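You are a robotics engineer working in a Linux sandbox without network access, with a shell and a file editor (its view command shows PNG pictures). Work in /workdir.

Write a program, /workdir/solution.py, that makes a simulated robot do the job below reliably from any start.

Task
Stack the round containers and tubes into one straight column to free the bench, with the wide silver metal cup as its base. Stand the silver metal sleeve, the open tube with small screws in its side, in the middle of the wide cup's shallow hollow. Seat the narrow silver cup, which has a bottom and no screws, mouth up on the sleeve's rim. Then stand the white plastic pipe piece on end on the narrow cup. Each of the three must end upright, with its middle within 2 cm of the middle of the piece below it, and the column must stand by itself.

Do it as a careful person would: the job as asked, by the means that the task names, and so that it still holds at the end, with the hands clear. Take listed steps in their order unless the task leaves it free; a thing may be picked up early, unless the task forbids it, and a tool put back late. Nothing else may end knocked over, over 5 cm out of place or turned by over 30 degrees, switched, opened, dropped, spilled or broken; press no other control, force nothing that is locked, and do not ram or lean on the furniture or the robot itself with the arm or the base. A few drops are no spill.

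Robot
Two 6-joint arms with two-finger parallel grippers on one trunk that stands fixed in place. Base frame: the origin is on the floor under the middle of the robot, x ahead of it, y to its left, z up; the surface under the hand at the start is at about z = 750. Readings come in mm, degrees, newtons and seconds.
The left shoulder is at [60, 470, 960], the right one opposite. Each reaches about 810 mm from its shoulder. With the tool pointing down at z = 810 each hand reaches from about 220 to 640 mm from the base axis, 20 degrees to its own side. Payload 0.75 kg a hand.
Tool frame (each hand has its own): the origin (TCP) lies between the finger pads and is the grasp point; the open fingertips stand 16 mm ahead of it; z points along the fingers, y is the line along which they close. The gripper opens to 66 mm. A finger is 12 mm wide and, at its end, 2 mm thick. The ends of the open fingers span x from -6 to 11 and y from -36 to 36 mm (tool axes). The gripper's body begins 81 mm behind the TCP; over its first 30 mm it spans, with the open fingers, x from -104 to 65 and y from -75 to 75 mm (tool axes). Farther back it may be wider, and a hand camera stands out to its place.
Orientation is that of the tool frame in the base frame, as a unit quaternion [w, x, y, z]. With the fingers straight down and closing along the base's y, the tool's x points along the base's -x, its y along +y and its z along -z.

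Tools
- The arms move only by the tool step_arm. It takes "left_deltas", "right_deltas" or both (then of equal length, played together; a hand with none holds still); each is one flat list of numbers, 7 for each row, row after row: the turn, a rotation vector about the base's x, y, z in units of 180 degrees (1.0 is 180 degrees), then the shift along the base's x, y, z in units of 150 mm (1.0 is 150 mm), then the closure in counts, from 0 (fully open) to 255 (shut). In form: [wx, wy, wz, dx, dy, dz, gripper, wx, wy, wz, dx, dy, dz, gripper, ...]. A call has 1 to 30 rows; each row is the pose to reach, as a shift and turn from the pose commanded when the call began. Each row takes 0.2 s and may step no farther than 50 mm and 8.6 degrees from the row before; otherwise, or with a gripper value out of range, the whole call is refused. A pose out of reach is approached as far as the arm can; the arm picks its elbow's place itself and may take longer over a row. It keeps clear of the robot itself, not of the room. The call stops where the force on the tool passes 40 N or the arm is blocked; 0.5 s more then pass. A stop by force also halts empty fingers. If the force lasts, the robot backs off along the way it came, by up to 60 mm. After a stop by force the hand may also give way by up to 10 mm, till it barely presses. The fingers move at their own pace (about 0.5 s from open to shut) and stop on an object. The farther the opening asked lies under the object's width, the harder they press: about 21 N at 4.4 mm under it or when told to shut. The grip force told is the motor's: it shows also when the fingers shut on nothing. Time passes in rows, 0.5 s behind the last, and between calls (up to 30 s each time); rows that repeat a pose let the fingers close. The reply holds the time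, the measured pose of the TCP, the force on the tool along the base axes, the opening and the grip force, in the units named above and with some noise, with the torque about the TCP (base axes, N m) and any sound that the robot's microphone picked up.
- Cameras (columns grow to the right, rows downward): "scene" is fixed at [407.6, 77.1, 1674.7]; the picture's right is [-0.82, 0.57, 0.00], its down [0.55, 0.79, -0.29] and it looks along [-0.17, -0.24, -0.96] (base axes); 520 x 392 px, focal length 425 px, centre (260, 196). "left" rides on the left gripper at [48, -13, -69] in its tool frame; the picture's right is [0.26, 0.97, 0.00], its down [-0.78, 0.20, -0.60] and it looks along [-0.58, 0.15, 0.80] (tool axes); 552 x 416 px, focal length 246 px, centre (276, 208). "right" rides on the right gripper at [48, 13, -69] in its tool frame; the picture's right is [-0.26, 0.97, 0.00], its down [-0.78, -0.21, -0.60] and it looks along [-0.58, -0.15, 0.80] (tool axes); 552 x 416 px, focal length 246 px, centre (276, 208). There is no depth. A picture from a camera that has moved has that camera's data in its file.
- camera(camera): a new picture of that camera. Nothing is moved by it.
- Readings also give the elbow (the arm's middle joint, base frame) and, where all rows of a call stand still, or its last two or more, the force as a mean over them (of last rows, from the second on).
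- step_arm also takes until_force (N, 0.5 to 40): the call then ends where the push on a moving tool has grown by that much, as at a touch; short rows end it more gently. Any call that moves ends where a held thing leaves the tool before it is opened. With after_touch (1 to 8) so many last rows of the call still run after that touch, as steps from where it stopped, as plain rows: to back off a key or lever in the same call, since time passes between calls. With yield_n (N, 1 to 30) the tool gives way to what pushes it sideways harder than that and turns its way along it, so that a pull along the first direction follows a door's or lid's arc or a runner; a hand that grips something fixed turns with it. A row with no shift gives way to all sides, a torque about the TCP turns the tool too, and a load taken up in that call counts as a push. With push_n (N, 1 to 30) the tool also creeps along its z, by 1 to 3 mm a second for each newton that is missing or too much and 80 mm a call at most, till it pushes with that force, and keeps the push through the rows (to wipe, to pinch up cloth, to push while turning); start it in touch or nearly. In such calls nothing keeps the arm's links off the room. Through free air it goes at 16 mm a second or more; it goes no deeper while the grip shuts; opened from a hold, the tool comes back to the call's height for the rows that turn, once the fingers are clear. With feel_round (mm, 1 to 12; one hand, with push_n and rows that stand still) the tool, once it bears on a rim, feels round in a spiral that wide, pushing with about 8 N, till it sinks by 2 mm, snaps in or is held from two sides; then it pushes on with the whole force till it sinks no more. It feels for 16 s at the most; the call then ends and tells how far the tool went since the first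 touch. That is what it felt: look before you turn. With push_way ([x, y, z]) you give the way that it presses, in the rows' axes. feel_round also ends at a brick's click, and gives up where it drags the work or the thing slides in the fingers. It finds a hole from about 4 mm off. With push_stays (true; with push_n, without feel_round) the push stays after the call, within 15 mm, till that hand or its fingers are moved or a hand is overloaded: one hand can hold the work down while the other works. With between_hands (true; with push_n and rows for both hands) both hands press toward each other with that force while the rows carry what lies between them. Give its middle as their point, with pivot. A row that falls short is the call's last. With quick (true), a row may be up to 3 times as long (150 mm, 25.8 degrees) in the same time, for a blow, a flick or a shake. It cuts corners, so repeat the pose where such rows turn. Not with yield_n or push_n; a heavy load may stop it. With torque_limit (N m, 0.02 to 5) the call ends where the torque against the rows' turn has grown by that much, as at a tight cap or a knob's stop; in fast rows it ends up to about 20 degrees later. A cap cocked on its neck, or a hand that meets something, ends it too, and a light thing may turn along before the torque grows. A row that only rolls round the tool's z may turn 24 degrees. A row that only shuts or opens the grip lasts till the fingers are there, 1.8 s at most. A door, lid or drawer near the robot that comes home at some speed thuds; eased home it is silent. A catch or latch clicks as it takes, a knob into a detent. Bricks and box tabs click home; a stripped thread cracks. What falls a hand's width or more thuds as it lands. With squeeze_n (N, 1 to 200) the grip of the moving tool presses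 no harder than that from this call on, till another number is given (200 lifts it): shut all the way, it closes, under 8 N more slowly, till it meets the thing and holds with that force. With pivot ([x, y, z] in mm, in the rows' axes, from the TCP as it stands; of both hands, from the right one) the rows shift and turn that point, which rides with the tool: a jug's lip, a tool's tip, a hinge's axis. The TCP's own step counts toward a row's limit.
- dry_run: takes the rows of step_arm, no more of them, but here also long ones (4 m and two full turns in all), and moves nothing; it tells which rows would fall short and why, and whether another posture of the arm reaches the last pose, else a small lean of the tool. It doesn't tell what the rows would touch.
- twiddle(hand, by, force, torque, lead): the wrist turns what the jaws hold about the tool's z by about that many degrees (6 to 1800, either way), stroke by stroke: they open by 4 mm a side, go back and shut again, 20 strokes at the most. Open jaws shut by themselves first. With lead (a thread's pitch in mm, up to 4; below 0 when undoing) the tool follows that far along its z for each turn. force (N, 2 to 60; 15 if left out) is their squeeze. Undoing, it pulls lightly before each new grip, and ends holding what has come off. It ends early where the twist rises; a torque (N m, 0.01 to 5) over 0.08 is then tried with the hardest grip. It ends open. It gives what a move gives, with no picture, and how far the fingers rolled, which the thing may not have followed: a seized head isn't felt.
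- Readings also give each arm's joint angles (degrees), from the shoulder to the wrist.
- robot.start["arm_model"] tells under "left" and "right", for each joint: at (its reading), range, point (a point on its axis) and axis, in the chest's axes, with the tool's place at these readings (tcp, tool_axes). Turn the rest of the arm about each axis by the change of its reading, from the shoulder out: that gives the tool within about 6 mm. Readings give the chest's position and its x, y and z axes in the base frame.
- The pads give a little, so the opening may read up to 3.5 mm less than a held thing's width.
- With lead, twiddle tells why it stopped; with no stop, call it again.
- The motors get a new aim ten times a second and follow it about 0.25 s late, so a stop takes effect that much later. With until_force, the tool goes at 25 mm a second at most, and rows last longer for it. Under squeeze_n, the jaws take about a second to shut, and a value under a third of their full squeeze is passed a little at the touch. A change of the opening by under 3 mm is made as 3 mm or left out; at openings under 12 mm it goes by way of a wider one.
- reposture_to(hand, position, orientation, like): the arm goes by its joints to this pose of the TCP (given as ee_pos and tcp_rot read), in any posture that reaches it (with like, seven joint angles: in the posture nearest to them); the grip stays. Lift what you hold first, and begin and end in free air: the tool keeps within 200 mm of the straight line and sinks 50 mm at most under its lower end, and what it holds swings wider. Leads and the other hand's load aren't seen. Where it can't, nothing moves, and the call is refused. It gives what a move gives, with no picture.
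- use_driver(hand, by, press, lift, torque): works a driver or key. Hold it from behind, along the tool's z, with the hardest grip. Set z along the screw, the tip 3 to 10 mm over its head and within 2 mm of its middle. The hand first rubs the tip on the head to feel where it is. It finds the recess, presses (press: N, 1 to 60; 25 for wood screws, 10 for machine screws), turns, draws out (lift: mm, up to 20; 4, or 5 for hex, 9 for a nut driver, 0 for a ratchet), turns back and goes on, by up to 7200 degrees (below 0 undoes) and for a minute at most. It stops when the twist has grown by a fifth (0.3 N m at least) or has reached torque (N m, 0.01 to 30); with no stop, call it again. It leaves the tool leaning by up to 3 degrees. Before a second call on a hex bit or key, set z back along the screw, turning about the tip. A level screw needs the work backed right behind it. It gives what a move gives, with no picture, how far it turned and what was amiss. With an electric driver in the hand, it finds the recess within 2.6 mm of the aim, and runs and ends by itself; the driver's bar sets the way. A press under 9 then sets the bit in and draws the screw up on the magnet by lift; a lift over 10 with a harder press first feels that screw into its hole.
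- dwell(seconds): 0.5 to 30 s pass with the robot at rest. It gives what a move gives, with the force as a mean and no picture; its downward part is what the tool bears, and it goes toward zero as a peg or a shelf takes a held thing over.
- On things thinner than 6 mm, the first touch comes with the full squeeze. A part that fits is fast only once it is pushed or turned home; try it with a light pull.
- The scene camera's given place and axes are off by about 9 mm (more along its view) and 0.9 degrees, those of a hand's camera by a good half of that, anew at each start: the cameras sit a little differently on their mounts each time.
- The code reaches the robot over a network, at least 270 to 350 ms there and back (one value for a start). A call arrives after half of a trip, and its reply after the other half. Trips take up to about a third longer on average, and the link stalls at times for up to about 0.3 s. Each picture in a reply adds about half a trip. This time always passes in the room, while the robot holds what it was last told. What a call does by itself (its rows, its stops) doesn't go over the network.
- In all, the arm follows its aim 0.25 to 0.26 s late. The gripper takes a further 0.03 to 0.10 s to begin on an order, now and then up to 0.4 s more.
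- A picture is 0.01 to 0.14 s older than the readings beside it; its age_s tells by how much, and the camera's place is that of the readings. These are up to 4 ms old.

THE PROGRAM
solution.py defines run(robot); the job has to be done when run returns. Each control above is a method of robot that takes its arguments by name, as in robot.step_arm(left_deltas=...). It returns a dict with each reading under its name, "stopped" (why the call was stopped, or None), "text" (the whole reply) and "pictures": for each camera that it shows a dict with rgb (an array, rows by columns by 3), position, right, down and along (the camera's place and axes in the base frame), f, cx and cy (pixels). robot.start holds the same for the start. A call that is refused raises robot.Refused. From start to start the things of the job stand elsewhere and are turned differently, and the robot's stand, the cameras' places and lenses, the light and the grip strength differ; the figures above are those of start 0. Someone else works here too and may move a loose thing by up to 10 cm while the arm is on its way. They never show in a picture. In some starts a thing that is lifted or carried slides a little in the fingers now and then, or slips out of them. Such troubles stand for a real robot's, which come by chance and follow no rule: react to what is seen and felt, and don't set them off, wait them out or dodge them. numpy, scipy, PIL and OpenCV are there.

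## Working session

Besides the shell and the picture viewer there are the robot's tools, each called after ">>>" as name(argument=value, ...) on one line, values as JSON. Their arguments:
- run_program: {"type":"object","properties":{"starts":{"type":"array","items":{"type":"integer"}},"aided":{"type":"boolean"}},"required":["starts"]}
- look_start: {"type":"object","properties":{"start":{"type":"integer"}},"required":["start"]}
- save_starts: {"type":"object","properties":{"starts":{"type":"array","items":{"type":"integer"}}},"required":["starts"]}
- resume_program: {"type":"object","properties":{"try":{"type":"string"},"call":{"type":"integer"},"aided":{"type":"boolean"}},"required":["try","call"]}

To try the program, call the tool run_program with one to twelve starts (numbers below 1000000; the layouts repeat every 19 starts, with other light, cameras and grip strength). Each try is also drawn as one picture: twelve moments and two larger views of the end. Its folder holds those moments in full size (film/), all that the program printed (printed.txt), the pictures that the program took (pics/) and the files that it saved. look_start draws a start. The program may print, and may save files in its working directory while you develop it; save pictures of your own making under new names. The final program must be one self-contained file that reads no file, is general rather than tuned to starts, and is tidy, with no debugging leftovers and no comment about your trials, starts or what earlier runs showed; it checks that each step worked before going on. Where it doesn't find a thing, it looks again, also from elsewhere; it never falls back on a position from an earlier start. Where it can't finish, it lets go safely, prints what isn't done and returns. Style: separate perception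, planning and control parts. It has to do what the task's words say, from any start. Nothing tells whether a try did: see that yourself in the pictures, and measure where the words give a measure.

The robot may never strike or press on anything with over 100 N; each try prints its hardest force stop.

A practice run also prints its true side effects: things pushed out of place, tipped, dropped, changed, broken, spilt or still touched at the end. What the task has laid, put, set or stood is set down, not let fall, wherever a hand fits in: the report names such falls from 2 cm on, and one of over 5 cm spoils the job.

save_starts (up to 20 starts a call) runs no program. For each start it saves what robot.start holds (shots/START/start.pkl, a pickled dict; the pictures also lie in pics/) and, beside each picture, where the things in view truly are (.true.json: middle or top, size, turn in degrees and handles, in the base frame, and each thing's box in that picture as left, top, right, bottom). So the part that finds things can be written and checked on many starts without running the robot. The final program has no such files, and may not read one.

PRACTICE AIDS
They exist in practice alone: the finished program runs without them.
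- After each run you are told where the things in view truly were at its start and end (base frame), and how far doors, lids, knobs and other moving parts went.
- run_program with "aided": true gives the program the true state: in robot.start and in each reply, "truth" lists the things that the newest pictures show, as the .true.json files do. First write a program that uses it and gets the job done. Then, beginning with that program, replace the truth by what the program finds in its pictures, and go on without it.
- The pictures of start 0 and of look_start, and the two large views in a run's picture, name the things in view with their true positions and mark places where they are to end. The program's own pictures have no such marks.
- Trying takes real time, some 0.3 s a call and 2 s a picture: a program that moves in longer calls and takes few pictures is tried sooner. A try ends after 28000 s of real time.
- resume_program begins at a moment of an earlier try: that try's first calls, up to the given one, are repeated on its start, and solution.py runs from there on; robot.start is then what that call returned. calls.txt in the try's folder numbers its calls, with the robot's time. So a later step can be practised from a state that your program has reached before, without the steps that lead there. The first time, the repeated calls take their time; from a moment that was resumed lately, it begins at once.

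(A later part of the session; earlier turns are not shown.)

```bash
cd /workdir && cat src/d_plan.py
```

```text
# ======================================================================================
# Planning
# ======================================================================================

GRIP_DEPTH = 21.0   # of the fingertips under a standing piece's top
STAND_OFF = 85.0    # along the fingers, for a close look at a piece
LOOK_OFF = 170.0    # along the fingers, for a first look at it
CARRY_GAP = 18.0    # between a carried piece and another that it passes over
LOW_GAP = 28.0      # between a carried piece and the bench, or another that it passes by
ENTRY_LEAN = 15 * DEG         # of a piece that is led into a close hollow
INNER_BENCH = (300.0, 440.0)  # the range of x in which a piece is best put down
RIGHTING_TILTS = np.array([-30, 45, -37, 53]) * DEG  # of fingers that can stand a lying piece up by a quarter turn
SHIFTING_TILTS = np.array([15, 30, -15]) * DEG       # of fingers that can only lay it elsewhere
EASY_STRETCH = 0.92  # of an arm; beyond it the joints' friction alone may read as a force that stops the arm
RELAY_COST = 8.0     # of putting a piece down for the other hand to take


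def hand_pose(point, heading, tilt):
    """The pose with the fingertips at `point`, the fingers leaning by `tilt` to point toward `heading`."""
    rotation = turn(heading * UP) @ turn([0, -tilt, 0]) @ np.diag([-1.0, 1.0, -1.0])
    return Pose(rotation, point - rotation @ TIP)


def place_pose(held, foot, heading, lean=0.0):
    """The pose that puts the foot of `held`, given in tool axes, at `foot`; its top leans back toward the arm."""
    ahead = unit(np.cross([0.0, 1.0, 0.0], held.axis))
    rotation = turn(heading * UP) @ turn([0, -lean, 0]) @ np.array([ahead, np.cross(held.axis, ahead), held.axis])
    return Pose(rotation, foot - rotation @ held.foot)


def backed_off(pose, distance):
    return pose.shifted(-distance * pose.R[:, 2])


def raised_to(pose, level, point=TIP):
    """The pose, raised as far as needed to bring `point`, given in tool axes, up to `level`."""
    return pose.shifted(max(level - pose.apply(point)[2], 0) * UP)


def coming_and_going(pose):
    """The poses that a hand passes through when it takes or leaves a piece at `pose`."""
    return [pose, backed_off(pose, STAND_OFF / 2), backed_off(pose, STAND_OFF), pose.shifted(2 * LOW_GAP * UP)]


def shortfall(wanted, value, scale):
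    """The cost of `value` being under `wanted`, or over it where `scale` is negative."""
    return max((wanted - value) / scale, 0) ** 2


def cheaper(*options):
    return min(options, key=lambda option: option[0])


def fits_closely(shape):
    return 0 < BELOW[shape].bore - shape.radius < 3


def hand_outline(camera):
    """Points on the open hand, in tool axes."""
    fingers = [(x + lean * back, side * (y + flare * back), TIP_Z - back)
               for back in range(0, 81, 16) for x, lean in ((-6, -0.2), (11, 0.2)) for side in (-1, 1)
               for y, flare in ((33, 0.1), (36, 0.42))]
    body = [(x, y, z) for x in np.linspace(-104, 65, 8) for y in np.linspace(-75, 75, 7) for z in (-81, -111)]
    wrist = [(x, y, z) for x in (-50, 0, 50) for y in (-50, 0, 50) for z in (-150, -200, -240)]
    lens = camera + [(x, y, z) for x in (-18, 18) for y in (-22, 0, 22) for z in (-20, 5)]
    return np.vstack([fingers, body, wrist, lens])


@dataclass(frozen=True)
class Grip:
    """How a hand takes a piece: across its axis, near its top or, with `by_foot`, near its foot."""
    hand: str
    tilt: float
    heading: float = 0.0  # of no account on a lying piece, where the fingers point toward the other end
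    by_foot: bool = False

    def pose(self, piece):
        piece = piece.flipped if self.by_foot else piece
        if piece.lies:
            return backed_off(hand_pose(piece.top - 9.5 * piece.axis, heading_of(-self.tilt * piece.axis), self.tilt), -7)
        pose = hand_pose(piece.top - 0.6 * GRIP_DEPTH * UP, self.heading, self.tilt)
        return backed_off(pose, -0.4 * GRIP_DEPTH / np.cos(self.tilt))

    def held(self, piece, pose=None):
        """The piece in tool axes, centred between the fingers.  Either end of the pipe will do for its top."""
        held = piece.moved((pose or self.pose(piece)).inverse())
        held = held.flipped if self.by_foot and piece.shape is PIPE else held
        return Piece(held.shape, held.top * [1, 0, 1], unit(held.axis * [1, 0, 1]))

    def resembles(self, other):
        return other is not None and replace(other, heading=self.heading) == self and abs(other.heading - self.heading) < 6 * DEG


@dataclass(frozen=True)
class Seat:
    """Where and how a held piece is set down; it lies on its side where `lean` is a quarter turn."""
    foot: np.ndarray
    heading: float
    lean: float = 0.0

    def pose(self, held, height=0.0):
        return place_pose(held, self.foot + height * UP, self.heading, self.lean)


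class Planner:
    def __init__(self, estimate):
        self.estimate = estimate
        self.stretch_limits = dict.fromkeys(HANDS, 0.975)

    # ---- what an arm can do ----

    def joints_for(self, hand, pose, near=None):
        """The joint readings at which the tool truly is at `pose`, or None."""
        chain, errors = self.estimate.chains[hand], self.estimate.joint_errors(hand)
        if self.stretch(hand, pose) > 0.998:
            return None
        joints = chain.solve(pose, chain.home if near is None else near + errors)
        return None if joints is None else joints - errors

    def posture(self, hand, pose, near=None):
        """Like `joints_for`, but with the wrist always bent the same way."""
        joints = self.joints_for(hand, pose, near)
        if joints is None:
            return None
        if np.sin(joints[4]) < 0:
            joints = joints * [1, 1, 1, 1, -1, 1] + np.array([0, 0, 0, np.pi, 0, np.pi])
        return (joints + np.pi) % (2 * np.pi) - np.pi

    def stretch(self, hand, pose):
        chain = self.estimate.chains[hand]
        return np.linalg.norm(pose.apply(chain.wrist) - chain.shoulder) / chain.span

    def overreach(self, hand, poses):
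        """The cost of the arm's stretch at these poses."""
        stretch = max(self.stretch(hand, pose) for pose in poses)
        if stretch > self.stretch_limits[hand]:
            return np.inf
        return shortfall(EASY_STRETCH - 0.03, stretch, -0.025) + shortfall(EASY_STRETCH, stretch, -0.01)

    def bearing(self, hand, point):
        return heading_of(point - self.estimate.chains[hand].shoulder)

    def within_reach(self, hand, pose, stretch=None):
        """The pose, drawn in toward the shoulder as far as needed."""
        chain, stretch = self.estimate.chains[hand], stretch or min(EASY_STRETCH, self.stretch_limits[hand])
        wrist = pose.apply(chain.wrist) - chain.shoulder
        excess = np.linalg.norm(wrist[:2]) - np.sqrt(max((stretch * chain.span) ** 2 - wrist[2] ** 2, 0))
        return pose.shifted(-max(excess, 0) * forward(heading_of(wrist)))

    def strain(self, hand, poses, obstacles):
        """How awkward these poses are: near the arm's limits or near other things; infinite if one is impossible."""
        limits, bench = self.estimate.chains[hand].limits, self.estimate.bench
        overreach = self.overreach(hand, poses)
        if overreach == np.inf:
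            return np.inf
        outline = hand_outline(self.estimate.mount(hand).p)
        points = np.vstack([pose.apply(outline) for pose in poses])
        room = min([piece.distance(points).min() for piece in obstacles] + [2 * (points[:, 2].min() - bench - 4)])
        if room < 3:
            return np.inf
        joints, bend = None, np.inf
        for pose in poses:
            joints = self.posture(hand, pose, joints)
            if joints is None or abs(joints[3]) > 110 * DEG or joints[4] < 12 * DEG \
                    or min((joints - limits[:, 0]).min(), (limits[:, 1] - joints).min()) < 6 * DEG:
                return np.inf
            bend = min(bend, joints[4])
        crowding = shortfall(30, room, 10) + 4 * np.log1p(shortfall(20, self.estimate.clutter.distance(points, bench), 20))
        return overreach + crowding + shortfall(30 * DEG, bend, 10 * DEG) + shortfall(0.5, -poses[0].R[2, 2], 0.12)

    def best_heading(self, hand, point, poses, obstacles, dislike=lambda heading: 0.0):
        """The cost and the best heading of a hand at `point` that has to take the `poses(heading)`."""
        best = (np.inf, None)
        for swing in sorted(np.arange(-100, 101, 10) * DEG, key=abs):
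            heading = self.bearing(hand, point) + swing
            cost = (swing / (50 * DEG)) ** 2 + 0.5 * (heading / (90 * DEG)) ** 2
            if cost < best[0]:
                cost += self.strain(hand, poses(heading), obstacles)
            if cost < best[0]:
                best = cheaper(best, (cost + dislike(heading), heading))
        return best

    # ---- ways ----

    def carry_level(self, shape):
        """The height at which the foot of this piece passes over all the others."""
        return max([other.top[2] for other in self.estimate.pieces(but=shape)] + [self.estimate.bench + PIPE.height]) + CARRY_GAP

    def travel_level(self):
        """The height at which the fingertips pass over everything on the bench."""
        return self.estimate.bench + column_level(COLUMN[-1]) + 35

    def way(self, hand, start, goal):
        """Poses on the straight line to the goal; in a wide turn the hand turns as its joints would."""
        shares = np.linspace(0, 1, 41)
        poses = [start.toward(goal, share) for share in shares]
        first, last = self.posture(hand, start), self.posture(hand, goal)
        if first is None or last is None or np.abs(last - first).max() < 40 * DEG:
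            return poses
        return [Pose(self.estimate.tool(hand, first + share * (last - first)).R, pose.p) for share, pose in zip(shares, poses)]

    def clearing(self, hand, held, pose):
        """How far the pose has to be raised for the hand and `held`, given in tool axes, to pass over what is near."""
        bench, lifts = self.estimate.bench, []
        for points, gap, margin in ((held.outline, LOW_GAP, LOW_GAP), (hand_outline(self.estimate.mount(hand).p), 15, 5)):
            points = pose.apply(points)
            floor = np.full(len(points), bench + gap)
            for other in self.estimate.pieces(but=held.shape):
                near = np.linalg.norm((points - other.middle)[:, :2], axis=1) < other.spread + margin
                floor[near] = np.maximum(floor[near], other.outline[:, 2].max() + min(gap, CARRY_GAP))
            lifts.append((floor - points[:, 2]).max())
        return max(lifts)

    def carrying(self, hand, held, start, goal):
        """Poses that take `held` to the goal: low over the bench, and higher only where something is in the way."""
        way = self.way(hand, start, goal)
        heights = np.array([pose.p[2] + self.clearing(hand, held, pose) for pose in way])
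        heights[[0, -1]] = start.p[2], goal.p[2]
        run = np.linspace(0, start.distance(goal), len(way))
        heights = (heights - 2.5 * np.abs(run - run[:, None])).max(axis=1)
        heights = np.minimum(np.maximum.accumulate(heights), np.maximum.accumulate(heights[::-1])[::-1])
        return [start, *(Pose(pose.R, np.r_[pose.p[:2], height]) for pose, height in zip(way, heights)), goal]

    # ---- standing pieces ----

    def picking(self, hand, piece, tilt, screws, former):
        """The cost and the best heading for taking the piece at this tilt, with the fingers clear of its screws."""
        def dislike(heading):
            change = 0.0 if former is None or Grip(hand, tilt, heading).resembles(former) else 0.6
            off_screws = np.pi / 2 if screws is None else np.arcsin(abs(np.cos(heading - screws)))
            return np.inf if off_screws < 33 * DEG else change + shortfall(55 * DEG, off_screws, 20 * DEG)

        return self.best_heading(hand, piece.top, lambda heading: coming_and_going(Grip(hand, tilt, heading).pose(piece)),
                                 self.estimate.pieces(but=piece.shape), dislike)

    def placing(self, hand, held, foot):
        """The cost and the best heading for standing `held`, given in tool axes, on the column at `foot`."""
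        def poses(heading):
            pose = place_pose(held, foot, heading)
            over = raised_to(pose, self.carry_level(held.shape), held.foot)
            leaning = [place_pose(held, foot + sinks(held.shape) * UP, heading, ENTRY_LEAN)] * fits_closely(held.shape)
            return [pose, backed_off(pose, STAND_OFF), over] + leaning

        beside = [other for other in self.estimate.pieces(but=held.shape) if apart(other.top, foot) > 25]
        return self.best_heading(hand, foot, poses, beside)

    def relay(self, hand, origin, foot):
        """The cost of leaving a piece for the other hand, and where; that helps only across the middle of the bench."""
        side = np.sign(self.estimate.chains[hand].shoulder[1])
        if side * origin[1] > 60 and side * foot[1] < 0:
            return RELAY_COST, np.array([INNER_BENCH[0], -50 * side, origin[2]])
        return np.inf, origin

    def grip(self, piece, foot, screws=None, former=None):
        """The best way to take `piece` so that it can be stood at `foot`, or None; a `former` choice is favoured."""
        best = (np.inf, None)
        for tilt, hand in product(sorted(np.arange(5, 51, 5) * DEG, key=lambda tilt: abs(tilt - 16 * DEG)), HANDS):
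            cost = ((tilt - 16 * DEG) / (14 * DEG)) ** 2 + (former is not None and former.hand != hand)
            if cost < best[0]:
                more, heading = self.picking(hand, piece, tilt, screws, former)
                cost, grip = cost + more, Grip(hand, tilt, heading)
            if cost < best[0]:
                more, _ = cheaper(self.placing(hand, grip.held(piece), foot), self.relay(hand, piece.middle, foot))
                best = cheaper(best, (cost + more, grip))
        self.cost = best[0]  # DEV
        return best[1]

    # ---- pieces that have fallen over, and pieces that have to go back on the bench ----

    def lying_grips(self, piece, tilts, ends=(False, True)):
        """The costs and the grips that can take a lying piece, the best first."""
        others = self.estimate.pieces(but=piece.shape)
        grips = [Grip(hand, tilt, by_foot=by_foot) for tilt, hand, by_foot in product(tilts, HANDS, ends)]
        options = [(self.strain(grip.hand, coming_and_going(grip.pose(piece)), others), grip) for grip in grips]
        return sorted((option for option in options if option[0] < np.inf), key=lambda option: option[0])

    def righting(self, piece, former=None):
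        """The best way to take a lying piece so that it can be stood up, or else be laid where it can; or None."""
        best = (np.inf, None)
        for cost, grip in self.lying_grips(piece, [*RIGHTING_TILTS, *SHIFTING_TILTS]):
            cost += 3 * (former is not None and not grip.resembles(former))
            if cost < best[0]:
                more, _ = self.resting(grip.hand, grip.held(piece), piece.middle, best[0] - cost)
                best = cheaper(best, (cost + more, grip))
        self.cost = best[0]  # DEV
        return best[1]

    def resting(self, hand, held, near, limit=np.inf):
        """The cost and the best seat on the bench for `held`: upright, or else lying where it is easy to stand up."""
        best, others, bench = (np.inf, None), self.estimate.pieces(but=held.shape), self.estimate.bench
        spots = [(0, 0), *product((50, 100, 160), np.arange(0, 360, 45) * DEG)]
        for lean, (distance, angle) in product((0.0, np.pi / 2, -np.pi / 2), spots):
            spot = np.r_[near[:2], bench] + distance * forward(angle)
            room = min([apart(spot, other.middle) - other.spread for other in others]
                       + [self.estimate.clutter.distance(spot[None], bench)]) - held.shape.radius
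            cost = distance / 60 + shortfall(50, room, 20) + shortfall(INNER_BENCH[1], spot[0], -40) + 8 * bool(lean)
            if cost > min(best[0], limit) or (distance and (room < 30 or spot[0] < min(near[0], INNER_BENCH[0]))):
                continue

            def seat(heading):
                lying = held.shape.radius * UP + np.sign(lean) * held.shape.height / 2 * forward(heading)
                return Seat(spot + bool(lean) * lying, heading, lean)

            def still_to_do(heading):
                options = self.lying_grips(held.moved(seat(heading).pose(held)), RIGHTING_TILTS, [False]) if lean else [(0,)]
                return 2 * options[0][0] if options else np.inf

            more, heading = self.best_heading(hand, spot, lambda heading: coming_and_going(seat(heading).pose(held)),
                                              others, still_to_do)
            if cost + more < best[0]:
                best = (cost + more, seat(heading))
        return best

    # ---- places to look from ----

    def lookout(self, hand, point, distance):
        """A pose from which the hand's camera has a clear view of `point`, or None."""
        for tilt in np.array([10, 20, 0, 30, 40]) * DEG:
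            pose = raised_to(backed_off(hand_pose(point, 0.6 * self.bearing(hand, point), tilt), distance), self.travel_level())
            if self.strain(hand, [pose], ()) < 1.5:
                return pose
        return None

    def end_view(self, hand, piece):
        """A pose from which the hand's camera sees one end of a lying piece, or None."""
        poses = [backed_off(Grip(hand, tilt * DEG, by_foot=by_foot).pose(piece), 150)
                 for tilt, by_foot in product((35, 25, -42), (False, True))]
        return cheaper((np.inf, None), *((self.strain(hand, [pose], self.estimate.pieces()), pose) for pose in poses))[1]

    def sweep(self, hands, around):
        """Hands and poses that look over the whole bench, beginning near the point `around`."""
        (near, far), (right, left) = BENCH_AREA
        points = [np.array([x, y, self.estimate.bench + 60]) for x in np.linspace(near + 60, far - 110, 4)
                  for y in np.linspace(right + 150, left - 150, 4)]
        for point in [np.r_[around[:2], self.estimate.bench + 60]] + sorted(points, key=lambda p: apart(p, around)):
            hand = min(hands, key=lambda hand: apart(point, self.estimate.chains[hand].shoulder))
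            pose = self.lookout(hand, point, 210.0)
            if pose:
                yield hand, pose

    def side_views(self, view, held, base, over):
        """Poses near `over` from which the held piece hides little of `base`, the best first."""
        taken_from, options = view.picture.pose @ self.estimate.mount(view.hand).inverse(), []
        for ahead, aside, up in product((-60, -40, -20, 0, 20), (-80, -60, -40, 40, 60, 80), (0, 25)):
            pose = over.shifted(ahead * np.cross(over.R[:, 1], UP) + aside * over.R[:, 1] + up * UP)
            places = visible_edges(view.picture, base.moved(taken_from @ pose.inverse()), [held.moved(taken_from)])[2]
            effort = 0.25 * np.linalg.norm(pose.p - over.p) + 0.1 * apart(pose.p, taken_from.p) + 6 * self.overreach(view.hand, [pose])
            options.append(((places == "mouth").sum() + 0.2 * len(places) - effort, pose))
        for _, pose in sorted(options, key=lambda option: -option[0]):
            if self.strain(view.hand, [pose], self.estimate.pieces()) < np.inf:
                yield pose
```

```bash
cd /workdir && cat src/e_arm.py; sed -n 1,200p src/f_job.py
```

```text
# ======================================================================================
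# Control
# ======================================================================================

ROW_TIME = 0.2


def read_tool(reply, hand):
    w, x, y, z = reply[f"{hand}_tcp_rot"]
    return Pose(Rotation.from_quat([x, y, z, w]).as_matrix(), np.array(reply[f"{hand}_ee_pos"]))


def read_camera(shot):
    return Pose(orthonormal([shot["right"], shot["down"], shot["along"]]), np.array(shot["position"], float))


def paced(way, speed):
    """One pose for each row of a move along `way` that starts and ends gently."""
    marks = np.cumsum([0] + [pose.distance(after) + 1e-6 for pose, after in zip(way, way[1:])])
    shares = np.linspace(0, 1, int(np.ceil(1.4 * marks[-1] / (ROW_TIME * speed))) + 1)[1:]
    places = np.interp(shares ** 2 * (3 - 2 * shares) * marks[-1], marks, np.arange(len(way)))
    return [way[index].toward(way[index + 1], place - index)
            for place, index in zip(places, np.minimum(places.astype(int), len(way) - 2))]


class Arm:
    """Moves one hand to true poses.  A joint only starts once its aim leads it by its friction band, so the
    lead of each joint is tracked and is swung over wherever that joint has to turn back."""

    BAND = np.array([0.14, 0.3, 0.42, 0.16, 0.24, 0.21]) * DEG
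    SHOULDER_BAND, SHOULDER_SAG = 0.0019 * DEG, 0.0035 * DEG  # for each mm that the wrist reaches out
    STILL = np.array([0.02, 0.025, 0.025, 0.06, 0.06, 0.15]) * DEG

    def __init__(self, robot, hand, planner):
        self.robot, self.hand, self.planner, self.estimate = robot, hand, planner, planner.estimate
        self.chain = self.estimate.chains[hand]
        self.lead = np.zeros(6)
        self.closure = 0
        self.stopped = None
        self.note(robot.start)
        shot = robot.start["pictures"][hand]
        self.read_mount = read_tool(robot.start, hand).inverse() @ read_camera(shot)

    @property
    def pose(self):
        return self.estimate.tool(self.hand, self.joints)

    def note(self, reply):
        angles = np.radians(reply[f"{self.hand}_joint angles"])[self.chain.moving]
        self.joints = self.refined(read_tool(reply, self.hand), angles)
        self.width = reply[f"{self.hand}_grip_width"]

    def refined(self, tool, angles):
        joints = self.chain.solve(tool, angles)
        return angles if joints is None or np.abs(joints - angles).max() > 3 * DEG else joints

    def view(self):
        shot = self.robot.camera(camera=self.hand)["pictures"][self.hand]
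        read = self.chain.tool(self.joints)
        self.joints = self.refined(read.shifted(shot["position"] - read.apply(self.read_mount.p)), self.joints)
        self.estimate.note_move(self.hand, self.joints)
        picture = Picture(shot, self.estimate.camera(self.hand, self.joints))
        picture.block_fingers(self.pose, self.width)
        return View(self.hand, self.joints, picture)

    def band_and_sag(self, joints):
        reach = np.linalg.norm((self.chain.tool(joints).apply(self.chain.wrist) - self.chain.shoulder)[:2])
        shoulder = np.eye(6)[1] * reach
        return self.BAND + self.SHOULDER_BAND * shoulder, self.SHOULDER_SAG * shoulder

    def aim(self, joints, lead):
        band, sag = self.band_and_sag(joints)
        return self.chain.tool(joints - sag + lead * band)

    def send(self, start, aims):
        """Run the aims as rows, each given from `start`; tells why the robot stopped, if it did."""
        rows, previous = [], start
        for aim in aims:
            count = int(max(np.linalg.norm(aim.p - previous.p) / 45,
                            np.linalg.norm(turn_between(previous.R, aim.R)) / (8 * DEG))) + 1
            rows += [previous.toward(aim, (index + 1) / count) for index in range(count)]
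            previous = aim
        for first in range(0, len(rows), 30):
            deltas = [[*turn_between(start.R, row.R) / np.pi, *(row.p - start.p) / 150] for row in rows[first:first + 30]]
            flat = [value for delta in deltas for value in (*map(float, delta), self.closure)]
            try:
                reply = self.robot.step_arm(**{f"{self.hand}_deltas": flat})
            except self.robot.Refused as refusal:
                return str(refusal)
            self.note(reply)
            if reply["stopped"]:
                return reply["stopped"]
            start = rows[first:first + 30][-1]
        return None

    def go(self, *goals, speed=150.0, swing=1.0):
        """Move along straight lines through the goals."""
        ways = [self.planner.way(self.hand, start, goal) for start, goal in zip((self.pose, *goals), goals)]
        self.follow([pose for way in ways for pose in paced(way, speed)], swing)

    def follow(self, path, swing=1.0):
        """Pass through these poses, one in each row.  `swing` is the share of a lead's swing that is made."""
        first = driven = joints = self.joints
        lead, start, aims, turned = self.lead, self.aim(joints, self.lead), [], np.zeros(6)
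        for pose in path:
            joints = self.planner.joints_for(self.hand, self.planner.within_reach(self.hand, pose, 0.994), joints)
            if joints is None:
                raise Trouble(f"the {self.hand} hand cannot reach that far")
            moves = np.abs(joints - driven) > self.STILL
            turned = np.where(moves, np.sign(joints - driven), turned)
            lead = np.where(moves, lead + swing * (turned - lead), lead)
            driven = np.where(moves, joints, driven)
            aims.append(self.aim(joints, lead))
        self.stopped = self.send(start, aims + aims[-1:])
        if self.stopped:
            self.lead = np.zeros(6)
            raise Trouble(f"the {self.hand} arm was stopped ({self.stopped})")
        self.lead = np.clip(lead + (joints - self.joints) / self.band_and_sag(joints)[0], -1, 1)
        followed = (turned != 0) & (np.abs(self.joints - first) > 3 * self.STILL)
        self.lead[followed] = turned[followed]

    def settle(self, goal, sideways=0.6, vertical=1.5, tries=5):
        """Correct the pose until it is within these distances of the goal."""
        for _ in range(tries):
            error = self.pose.apply(TIP) - goal.apply(TIP)
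            self.trace(goal)  # DEV
            if np.linalg.norm(error[:2]) < sideways and abs(error[2]) < vertical:
                return True
            self.go(goal, speed=40.0, swing=0.85)
        self.trace(goal)  # DEV
        return False

    def ease(self):
        """Draw in an arm that was stopped while stretched out, and keep it shorter from then on.  It goes up and
        down again, as the friction of shoulder and elbow cancels in the force reading where both turn the same way."""
        stretch, limits = self.planner.stretch(self.hand, self.pose), self.planner.stretch_limits
        if self.stopped and stretch > EASY_STRETCH - 0.01:
            limits[self.hand] = min(limits[self.hand], stretch - 0.015)
            turns = np.vstack([np.linspace((0, 0), (-12, -1), 10), np.linspace((-12, -1), (-11, 15), 10)]) * DEG
            wrists = [self.estimate.tool(self.hand, self.joints + np.r_[0, pair, 0, 0, 0]).apply(self.chain.wrist) for pair in turns]
            self.follow([self.pose.shifted(wrist - wrists[0]) for wrist in wrists])

    def set_fingers(self, closure):
        self.closure = closure
        here = self.pose
        self.send(here, [here] * 3)

    def grips(self, shape):
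        """Whether the fingers are shut on something as wide as this piece."""
        return self.closure > 0 and -4.0 < self.width - 2 * shape.radius < 1.5


@dataclass
class Load:
    """A piece in a hand."""
    arm: Arm
    in_camera: Piece
    origin: np.ndarray
    fit_to_stack: bool  # held upright and deep enough in the fingers

    @property
    def shape(self):
        return self.in_camera.shape

    @property
    def in_tool(self):
        return self.in_camera.moved(self.arm.estimate.mount(self.arm.hand))

    @property
    def piece(self):
        return self.in_tool.moved(self.arm.pose)


class Job:
    """Builds the column piece by piece.  After any trouble it looks at how things stand and goes on from there."""

    PATIENCE = 30     # troubles before giving up
    OFF_CENTRE = 9.0  # a piece that ends farther off the one below it is set again
    # The way of a foot into a close mouth, as (height over the mouth, shift away from the arm, share of the lean).
    ENTRY = ((4.0, 3.0, 1.0), (-0.5, -1.5, 1.0), (-3.8, -3.0, 0.5), (-7.5, -3.5, 0.0), (-17.0, -2.5, 0.0))

    def __init__(self, robot):
        self.robot = robot
        start = robot.start
        chest = Pose(orthonormal(start["chest axes"]), np.array(start["chest position"]))
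        self.estimate = Estimate({hand: Chain(start["arm_model"][hand], chest) for hand in HANDS})
        self.tracker = Tracker(self.estimate)
        self.planner = Planner(self.estimate)
        self.arms = {hand: Arm(robot, hand, self.planner) for hand in HANDS}
        for hand, arm in self.arms.items():
            self.estimate.mounts[hand] = fit_mount(start["pictures"][hand], arm.read_mount, arm.width)[0]
        self.load = None

    # ---- the order of the work ----

    def work(self):
        troubles = 0
        while self.next_shape() and troubles < self.PATIENCE:
            try:
                self.recover()
                self.search()
                if self.next_shape():
                    self.load = self.load or self.fetch(self.next_shape())
                    self.deliver()
            except Trouble as trouble:
                print(f"Looking again: {trouble}.")
                troubles += trouble.weight
            else:
                troubles += 0.5

    def next_shape(self):
        return self.load.shape if self.load else self.lowest_missing()

    def lowest_missing(self):
        """The lowest piece that does not yet stand where it belongs."""
        for shape, above in zip(COLUMN[1:], COLUMN[2:] + (None,)):
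            covered = above is not None and self.tracker.offset(above) < np.inf
            if self.tracker.offset(shape) > self.OFF_CENTRE and not covered:
                return shape
        return None

    def recover(self):
        """Open and withdraw a hand that has lost its piece or never got hold of it."""
        if self.load and not self.load.arm.grips(self.load.shape):
            self.tracker.lose(self.load.shape, self.load.piece.top)
            self.load = None
        for arm in self.arms.values():
            arm.ease()
            if arm.closure and not self.load:
                if arm.width > 2:
                    arm.set_fingers(0)
                self.withdraw(arm)
                arm.set_fingers(0)

    def finish(self):
        """Leave the hands empty and clear, and tell how the job stands."""
        for step in (self.recover, self.put_back, self.abandon, *(partial(self.park, arm) for arm in self.arms.values())):
            try:
                step()
            except Trouble as trouble:
                print(f"While clearing the hands: {trouble}.")
        for shape in COLUMN[1:]:
            offset = self.tracker.offset(shape)
            if offset <= 20:
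                print(f"The {shape.name} stands {offset:.0f} mm from the middle of the {BELOW[shape].name}.")
            else:
                print(f"Not done: the {shape.name} does not stand in the middle of the {BELOW[shape].name}.")

    # ---- getting about ----

    def travel(self, arm, goal):
        """Take an empty hand to the goal over everything, and a loaded one low over the bench."""
        if self.load:
            self.lift()
            arm.follow(paced(self.planner.carrying(arm.hand, self.load.in_tool, arm.pose, goal), 110.0))
        else:
            level = self.planner.travel_level()
            over = [self.planner.within_reach(arm.hand, raised_to(pose, level)) for pose in (arm.pose, goal)]
            arm.go(*over, *([goal] if goal.apply(TIP)[2] < level else []), speed=200.0)

    def lift(self):
        arm = self.load.arm
        height = self.planner.clearing(arm.hand, self.load.in_tool, arm.pose)
        if height > 5:
            arm.go(arm.pose.shifted(height * UP), speed=45.0)

    def withdraw(self, arm):
        arm.go(backed_off(arm.pose, 35), speed=35.0)
        arm.go(self.planner.within_reach(arm.hand, backed_off(arm.pose, STAND_OFF - 35)), speed=90.0)

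    def park(self, arm):
        shoulder = arm.chain.shoulder
        goal = hand_pose(np.array([shoulder[0] + 190, 0.85 * shoulder[1], self.estimate.bench + 300]), 0, 0)
        if np.linalg.norm(arm.pose.p - goal.p) > 60:
            self.travel(arm, goal)

    def make_way_for(self, hand):
        for other in HANDS:
            if other != hand:
                self.park(self.arms[other])
        return self.arms[hand]

    # ---- looking ----

    def missing(self, shapes=COLUMN):
        shapes = [BELOW[self.load.shape]] if self.load else shapes
        return [shape for shape in shapes if self.estimate.piece(shape) is None]

    def overview(self):
        if self.missing():
            shot = self.robot.camera(camera="scene")["pictures"]["scene"]
            self.tracker.overview(Picture(shot, read_camera(shot)), self.missing())

    def search(self):
        """Look from one place after another until it is known where the pieces are."""
        self.overview()
        if not self.missing():
            return
        around = self.tracker.last_places.get(self.missing()[0], np.r_[np.mean(BENCH_AREA, axis=1), 0])
        for hand, pose in self.planner.sweep([self.load.arm.hand] if self.load else HANDS, around):
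            arm = self.make_way_for(hand)
            self.travel(arm, pose)
            view = arm.view()
            self.tracker.scan(view, self.load and self.load.piece)
            self.overview()
            for shape in self.missing():
                if shape in BELOW and shape in self.tracker.last_places:
                    self.tracker.scan_fallen(view, shape)
            if not self.missing():
                return
        self.tracker.mirages.clear()
        shape = self.next_shape()
        if shape and (needed := self.missing([BELOW[shape], shape])):
            raise Setback(f"the {needed[0].name} is nowhere to be seen")

    def look_at(self, arm, shape, around=False):
        """Check that the piece is where it should be; with `around`, also what kind it is and what else is in view."""
        view, expected = arm.view(), self.estimate.piece(shape)
        seen = around and shape in self.tracker.scan(view)
        if not seen and self.estimate.piece(shape) and not self.tracker.follow(view, shape):
            self.tracker.lose(shape)
        piece = self.estimate.piece(shape)
        if piece is None or (not around and np.linalg.norm(piece.top - expected.top) > 12):
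            self.withdraw(arm)
            self.tracker.scan(arm.view())
            raise Trouble(f"the {shape.name} is not where it was")
        return piece

    def look_at_load(self):
        """See how the held piece lies in the hand."""
        load, view = self.load, self.load.arm.view()
        in_camera = self.tracker.in_hand(view, load.in_camera)
        if in_camera is None:
            load.fit_to_stack = False
            raise Trouble(f"the {load.shape.name} is not to be seen in the hand")
        load.in_camera = in_camera
        return view

    # ---- taking a piece ----

    def choose_grip(self, shape, former=None):
        piece = self.estimate.piece(shape)
        if piece is None or self.estimate.piece(BELOW[shape]) is None:
            raise Trouble("a piece is not where it was")
        if piece.lies:
            grip = self.planner.righting(piece, former)
        else:
            grip = self.planner.grip(piece, self.tracker.seat(shape), self.tracker.screws(shape), former)
        if grip is None:
            self.tracker.lose(shape)
            raise Setback(f"no hand can take the {shape.name} where it is")
        return grip
```

```bash
cd /workdir && sed -n 200,400p src/f_job.py; cat dev/harness.py; cat dev/lib.py
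```

```text
        return grip

    def survey(self, arm, shape):
        """Look at the column before a piece is fetched for it, and at an end of a piece that is to be stood up."""
        piece = self.estimate.piece(shape)
        if piece.lies:
            pose = self.planner.end_view(arm.hand, piece)
        else:
            shape = BELOW[shape]
            pose = self.planner.lookout(arm.hand, self.estimate.piece(shape).top, 130.0)
        if pose:
            self.travel(arm, pose)
            self.look_at(arm, shape, around=True)

    def approach(self, shape):
        """Look and plan by turns, until a hand stands over the piece with a grip that suits what it has seen."""
        grip, surveyed, gap = self.choose_grip(shape), set(), LOOK_OFF
        for _ in range(10):
            arm, before = self.make_way_for(grip.hand), self.estimate.piece(shape)
            if grip.hand not in surveyed:
                surveyed.add(grip.hand)
                self.survey(arm, shape)
                grip, gap = self.choose_grip(shape, grip), LOOK_OFF
                continue
            self.travel(arm, self.planner.within_reach(arm.hand, backed_off(grip.pose(before), gap)))
            piece = self.look_at(arm, shape, around=True)
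            former, grip = grip, self.choose_grip(shape, grip)
            print(grip.hand, grip.tilt / DEG, grip.heading / DEG, grip.by_foot, self.planner.cost, self.tracker.screws(shape), self.tracker.screw_votes.max())  # DEV
            if gap == STAND_OFF and grip.resembles(former) and apart(piece.top, before.top) < 15:
                return arm, grip
            gap = STAND_OFF if grip.hand == former.hand else LOOK_OFF
        raise Trouble(f"no steady way to take the {shape.name} was found")

    def fetch(self, shape):
        arm, grip = self.approach(shape)
        piece = self.estimate.piece(shape)
        for gap in (60, 42) if piece.lies else (55, 32):
            arm.go(backed_off(grip.pose(piece), gap), speed=60.0)
            arm.settle(backed_off(grip.pose(piece), gap), 1.5, 3.0)
            piece = self.look_at(arm, shape)
        arm.settle(backed_off(grip.pose(piece), 30), 0.8, 2.0)
        for gap in (13, 0):
            goal = backed_off(grip.pose(piece), gap)
            arm.go(goal, speed=25.0)
            if (goal.p - arm.pose.p) @ goal.R[:, 2] > 5:
                self.withdraw(arm)
                raise Trouble(f"a finger came down on the {shape.name}")
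        arm.settle(goal, 1.5, 2.5, tries=2)
        held = grip.held(self.look_at(arm, shape), arm.pose)
        arm.set_fingers(255)
        print("width", arm.width, "held", held.top, held.axis)  # DEV
        self.tracker.lose(shape)
        if not arm.grips(shape):
            raise Trouble(f"the fingers did not shut on the {shape.name}")
        self.tracker.handled.add(shape)
        return Load(arm, held.moved(self.estimate.mount(arm.hand).inverse()), piece.middle, not piece.lies)

    # ---- setting it down ----

    def deliver(self):
        """Stand the held piece on the column; one that is not held well for that goes back on the bench."""
        load, shape, heading = self.load, self.load.shape, None
        if load.fit_to_stack and shape is self.lowest_missing():
            self.lift()
            view, foot = self.look_at_load(), self.tracker.seat(shape)
            if (load.in_tool.top - TIP) @ load.in_tool.axis > GRIP_DEPTH / 2:
                cost, heading = self.planner.placing(load.arm.hand, load.in_tool, foot)
                relay_cost, halfway = self.planner.relay(load.arm.hand, load.origin, foot)
                if relay_cost < cost:
                    load.origin, heading = halfway, None
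        if heading is None:
            self.put_back()
            return
        self.bring_over(view, heading)
        if fits_closely(shape):
            self.lead_in(heading)
        else:
            self.hover(heading, sinks(shape) + 9)
        self.lower(Seat(self.tracker.seat(shape), heading))
        self.let_go(column_level(shape))
        self.look_at(load.arm, shape)

    def bring_over(self, view, heading):
        """Carry the piece to over the column, by way of a place from which the column's top can be checked."""
        load, base = self.load, BELOW[self.load.shape]

        def over():
            pose = place_pose(load.in_tool, self.tracker.seat(load.shape), heading)
            return raised_to(pose, self.planner.carry_level(load.shape), load.in_tool.foot)

        for pose in islice(self.planner.side_views(view, load.in_tool, self.estimate.piece(base), over()), 2):
            self.travel(load.arm, pose)
            if self.tracker.follow(self.look_at_load(), base, load.piece):
                load.arm.go(over(), speed=60.0)
                return
        self.tracker.lose(base)
        raise Trouble(f"the {base.name} is not where it was")

    def hover(self, heading, height, ahead=0.0, lean=0.0):
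        """Hold the piece at this height over its seat, and correct that by what the camera shows."""
        load = self.load

        def goal():
            return Seat(self.tracker.seat(load.shape) + ahead * forward(heading), heading, lean).pose(load.in_tool, height)

        load.arm.go(goal(), speed=35.0)
        for _ in range(3):
            before = goal()
            load.arm.settle(before, 1.0, 2.0, tries=3)
            view = self.look_at_load()
            shown = [part for part in COLUMN[:COLUMN.index(load.shape)] if self.tracker.in_view(view, part, load.piece)]
            if shown and not self.tracker.follow(view, shown[-1], load.piece):
                raise Trouble(f"the {shown[-1].name} is not to be seen under the {load.shape.name}")
            if np.linalg.norm(goal().p - before.p) < 2.0:
                break
        load.arm.settle(goal(), 0.7, 1.5, tries=4)
        if apart(load.piece.foot, goal().apply(load.in_tool.foot)) > 3:
            raise Trouble(f"the {load.shape.name} could not be centred over the column")

    def lead_in(self, heading):
        """A close fit goes in leaning, low edge first; that edge centres the cup, and the piece is righted in it."""
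        load, depth = self.load, sinks(self.load.shape)
        self.hover(heading, depth + load.shape.radius * np.sin(ENTRY_LEAN) + 5, 4.0, ENTRY_LEAN)
        mouth = self.tracker.seat(load.shape) + depth * UP
        self.estimate.loosen(BELOW[load.shape], 3.0)
        for height, ahead, share in self.ENTRY:
            seat = Seat(mouth + ahead * forward(heading), heading, share * ENTRY_LEAN)
            for _ in range(2):
                load.arm.go(seat.pose(load.in_tool, height), speed=15.0)
                print("   entry", height, load.piece.foot - mouth)  # DEV
                if load.piece.foot[2] - mouth[2] < height + 3.5:
                    break
            else:
                raise Trouble(f"the {load.shape.name} caught on the rim")

    def lower(self, seat):
        """Lower the piece until it rests on the seat."""
        load = self.load
        if load.piece.foot[2] - seat.foot[2] > 12:
            load.arm.go(seat.pose(load.in_tool, 7.0), speed=25.0)
            load.arm.settle(seat.pose(load.in_tool, 6.0), 1.0, 2.0, tries=2)
        for _ in range(3):
            load.arm.go(seat.pose(load.in_tool, -1.5), speed=15.0)
            load.in_camera = self.tracker.in_hand(load.arm.view(), load.in_camera) or load.in_camera
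            gap, lean = load.piece.foot[2] - seat.foot[2], angle_between(load.piece.axis, UP) - abs(seat.lean)
            print("   lower", load.piece.foot - seat.foot, load.piece.axis[:2] / DEG, load.arm.force)  # DEV
            if gap < 1.5 and abs(lean) < 5 * DEG:
                return
        if gap > 5 and load.fit_to_stack:
            raise Trouble(f"the {load.shape.name} does not come down on its seat")

    def let_go(self, level):
        load, self.load = self.load, None
        if load.piece.lies:
            self.estimate.lay(load.piece, 5.0)
        else:
            self.estimate.put(load.shape, load.piece.foot, level, 3.0)
        load.arm.set_fingers(0)
        self.withdraw(load.arm)

    def put_back(self):
        """Set the held piece, if there is one, on the bench: upright if the hand can do that."""
        load = self.load
        if load:
            load.fit_to_stack = False
            seat = self.planner.resting(load.arm.hand, load.in_tool, load.origin)[1]
            if seat is None:
                raise Setback(f"there is no room to put the {load.shape.name} down")
            print("   seat", seat.foot, seat.heading / DEG, seat.lean / DEG)  # DEV
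            self.travel(load.arm, seat.pose(load.in_tool, LOW_GAP))
            load.in_camera = self.tracker.in_hand(load.arm.view(), load.in_camera) or load.in_camera
            self.lower(seat)
            self.let_go(load.shape.height)
            self.look_at(load.arm, load.shape)

    def abandon(self):
        """Lower a piece that is still held straight down as far as it goes, and let go of it."""
        if self.load:
            arm, drop = self.load.arm, self.load.piece.outline[:, 2].min() - self.estimate.bench
            with suppress(Trouble):
                arm.go(arm.pose.shifted(-drop * UP), speed=20.0)
            self.let_go(self.load.shape.height)


def run(robot):
    job = Job(robot)
    job.work()
    job.finish()


# ---------------------------------------------------------------- development harness
import pickle as _pk, traceback as _tb, time as _time
from PIL import Image as _Im
np.set_printoptions(suppress=True, precision=2, linewidth=200)
_TN={'metal sleeve':SLEEVE,'wide metal cup':WIDE_CUP,'narrow metal cup':NARROW_CUP,'pipe offcut':PIPE}
class _Spy:
    def __init__(s, r): s.r=r; s.start=r.start; s.Refused=r.Refused; s.log=[]; s.n=0; s.truth={}; s.clock=0; s.now=[]; s.tr(r.start)
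    def tr(s,o):
        if o.get('truth'): s.now=o['truth']
        for t in o.get('truth') or []:
            if t['name'] in _TN:
                old=s.truth.get(t['name']); load=_job and _job[0].load
                if old and np.linalg.norm(np.subtract(old['centre'],t['centre']))>4 and not (load and load.shape is _TN[t['name']]):
                    print(f'   [{s.n}] TRUTH moved',t['name'],old['centre'],t['centre'],'tilt',t['tilt'])
                s.truth[t['name']]=t
    def __getattr__(s, n):
        def f(**k):
            if s.n>900: raise RuntimeError('too many calls')
            o=getattr(s.r,n)(**k); s.n+=1; s.log.append((n,k,{a:b for a,b in o.items() if a not in('pictures','truth')})); s.tr(o); s.clock=o.get('clock',s.clock)
            if o.get('stopped'): print(f'   [{s.n}] STOPPED',o['stopped'])
            for l in o['text'].split('\n'):
                if 'sound' in l or 'thud' in l or 'hear' in l: print('   TEXT',l)
            return o
        return f
_job=[]
_init=Job.__init__
def _init2(self,r):
    _job.append(self); _init(self,r)
Job.__init__=_init2
_print=print
def print(*a):
    l=' '.join(str(x) for x in a); _log.write(l+'\n'); _log.flush()
    if not l.startswith((' ','left','right','width')) or 'TRUTH' in l: _print(l.strip()[:1800 if 'Traceback' in l else 130])
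_log=open('log.txt','w')
_spy=None; _pics=[]; _views=[]
def _trace(self, goal):
    print(f'   [{_spy.n}] settle {self.hand[0]} err',self.pose.apply(TIP)-goal.apply(TIP),'lead',self.lead)
Arm.trace=_trace
_note=Arm.note
def _note2(self, reply):
    _note(self, reply); self.force=np.array(reply[self.hand+'_wrist_force'])
Arm.note=_note2
def _flush():
    while _pics:
        p=_pics.pop(); keep=p.pose
        im=np.clip(255*(p.rgb/np.percentile(p.rgb,98))**.8,0,255).astype(np.uint8)
        for pose,piece,others in p.fits:
            p.pose=pose; P,_,pl=visible_edges(p,piece,others)
            for u,k in zip(p.project(P),pl):
                u=np.round(u).astype(int); im[u[1],u[0]]=(255,0,0) if k=='mouth' else (0,255,0)
        p.pose=keep
        cv2.putText(im,f'{p.number} {p.hand}',(4,14),0,.5,(255,255,0))
        _Im.fromarray(im).save(f'ov_{p.number:03d}.jpg',quality=93,subsampling=0)
_picture=Arm.view
def _picture2(self):
    _flush()
    v=_picture(self); p=v.picture; p.number=_spy.n; p.fits=[]; _pics.append(p); p.hand=self.hand; E=self.estimate; load=_job[0].load
    _views.append(dict(n=p.number,hand=p.hand,pose=(p.pose.R,p.pose.p),tool=(self.pose.R,self.pose.p),width=self.width,bench=E.bench,truth=_spy.now,
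        known=[(k.shape.name,k.top,k.axis) for k in E.pieces()],held=load and (load.shape.name,load.piece.top,load.piece.axis)))
    return v
Arm.view=_picture2
_fit=fit_piece
_quiet=[0]
def fit_piece(picture, guess, others=(), slack=6.0, lean=3*DEG):
    s=_fit(picture, guess, others, slack, lean)
    if not _quiet[0]:
        if s is None: print(f'   [{_spy.n}] fit {guess.shape.name}: none')
        else:
            print(f'   [{_spy.n}] fit {guess.shape.name} d={np.linalg.norm(s.piece.top-picture.pose.p):.0f} slack {slack:.1f} top',s.piece.top,'shift',s.piece.top-guess.top,'axis',s.piece.axis/DEG,f'm{s.mouth:.2f} b{s.body:.2f} seen{s.seen:.2f}')
            if hasattr(picture,'fits'): picture.fits.append((picture.pose,s.piece,list(others)))
    return s
def _wrap(name):
    g=globals().get(name)
    def w(picture,*a,**k):
        _quiet[0]+=1
        try: f=g(picture,*a,**k)
        finally: _quiet[0]-=1
        for s in (f.values() if isinstance(f,dict) else f):
            t=[t for n,t in _spy.truth.items() if _TN[n] is s.piece.shape]
            print(f'   [{_spy.n}] {name}',s.piece.shape.name,f'd={np.linalg.norm(s.piece.top-picture.pose.p):.0f}',s.piece.top,s.piece.axis,f'm{s.mouth:.2f} b{s.body:.2f} seen{s.seen:.2f}',('off',s.piece.middle-t[0]['centre']) if t else '')
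            if hasattr(picture,'fits'): picture.fits.append((picture.pose,s.piece,[]))
        return f
    if g: globals()[name]=w
_wrap('identify'); _wrap('find_fallen')
_absorb=Estimate.absorb
def _absorb2(self,view,sighting,*a,**k):
    ok=_absorb(self,view,sighting,*a,**k)
    print('      absorb',sighting.piece.shape.name,ok,self.last[0][:3],self.last[0][3:]/DEG,'chi2 %.1f'%self.last[1],'->',self.piece(sighting.piece.shape).top)
    return ok
Estimate.absorb=_absorb2
_run=run
def run(robot):
    global _spy
    _spy=_Spy(robot); t0=_time.process_time()
    try: _run(_spy)
    except Exception: print(_tb.format_exc())
    finally:
        print('calls',_spy.n,'clock',_spy.clock,'cpu %.0f'%(_time.process_time()-t0)); _flush()
        _pk.dump(_spy.log,open('log.pkl','wb')); _pk.dump(_views,open('views.pkl','wb'))
import glob
for _f in sorted(glob.glob('/workdir/src/*.py')): exec(compile(open(_f).read(),_f,'exec'))
import pickle, json, sys
sys.path.insert(0,'/workdir/dev')
from mont import mont
np.set_printoptions(suppress=True,precision=2,linewidth=200)
TN={'metal sleeve':SLEEVE,'wide metal cup':WIDE_CUP,'narrow metal cup':NARROW_CUP,'pipe offcut':PIPE}
def campose(p): return Pose(orthonormal([p['right'],p['down'],p['along']]),np.array(p['position'],float))
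def toolpose(d,h):
    q=d[h+'_tcp_rot']; return Pose(Rotation.from_quat([*q[1:],q[0]]).as_matrix(),np.array(d[h+'_ee_pos'],float))
def draw(pic,pieces,scale=2,im=None):
    if im is None:
        im=np.clip(255*(pic.rgb/np.percentile(pic.rgb,98))**.8,0,255).astype(np.uint8); im[pic.blocked>0,2]=120
        im=cv2.resize(im,None,fx=scale,fy=scale,interpolation=cv2.INTER_CUBIC)
    for p in pieces:
        P,_,pl=visible_edges(pic,p,[o for o in pieces if o is not p and o.shape is not p.shape])
        for u,k in zip(pic.project(P),pl):
            u=np.round((u+.5)*scale-.5).astype(int); im[u[1]:u[1]+1+(scale>2),u[0]:u[0]+1+(scale>2)]=(255,0,0) if k=='mouth' else (0,255,0)
    return im
from PIL import Image
import os
BY={s.name:s for s in COLUMN}
def views(d):
    V=pickle.load(open(d+'/views.pkl','rb')); F=[f for f in sorted(glob.glob(d+'/pics/*.png')) if 'scene' not in f and not os.path.basename(f).startswith('000_')]
    assert len(F)==len(V),(d,len(F),len(V))
    for v,f in zip(V,F): v['file']=f
    return {v['n']:v for v in V}
def pic(v):
    j=json.load(open(v['file'][:-3]+'json')); j['rgb']=np.array(Image.open(v['file']).convert('RGB'))
    p=Picture(j,Pose(*v['pose'])); p.block_fingers(Pose(*v['tool']),v['width']); return p
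def known(v): return [Piece(BY[n],t,a) for n,t,a in v['known']]
def held(v): return v['held'] and Piece(BY[v['held'][0]],*v['held'][1:])
```

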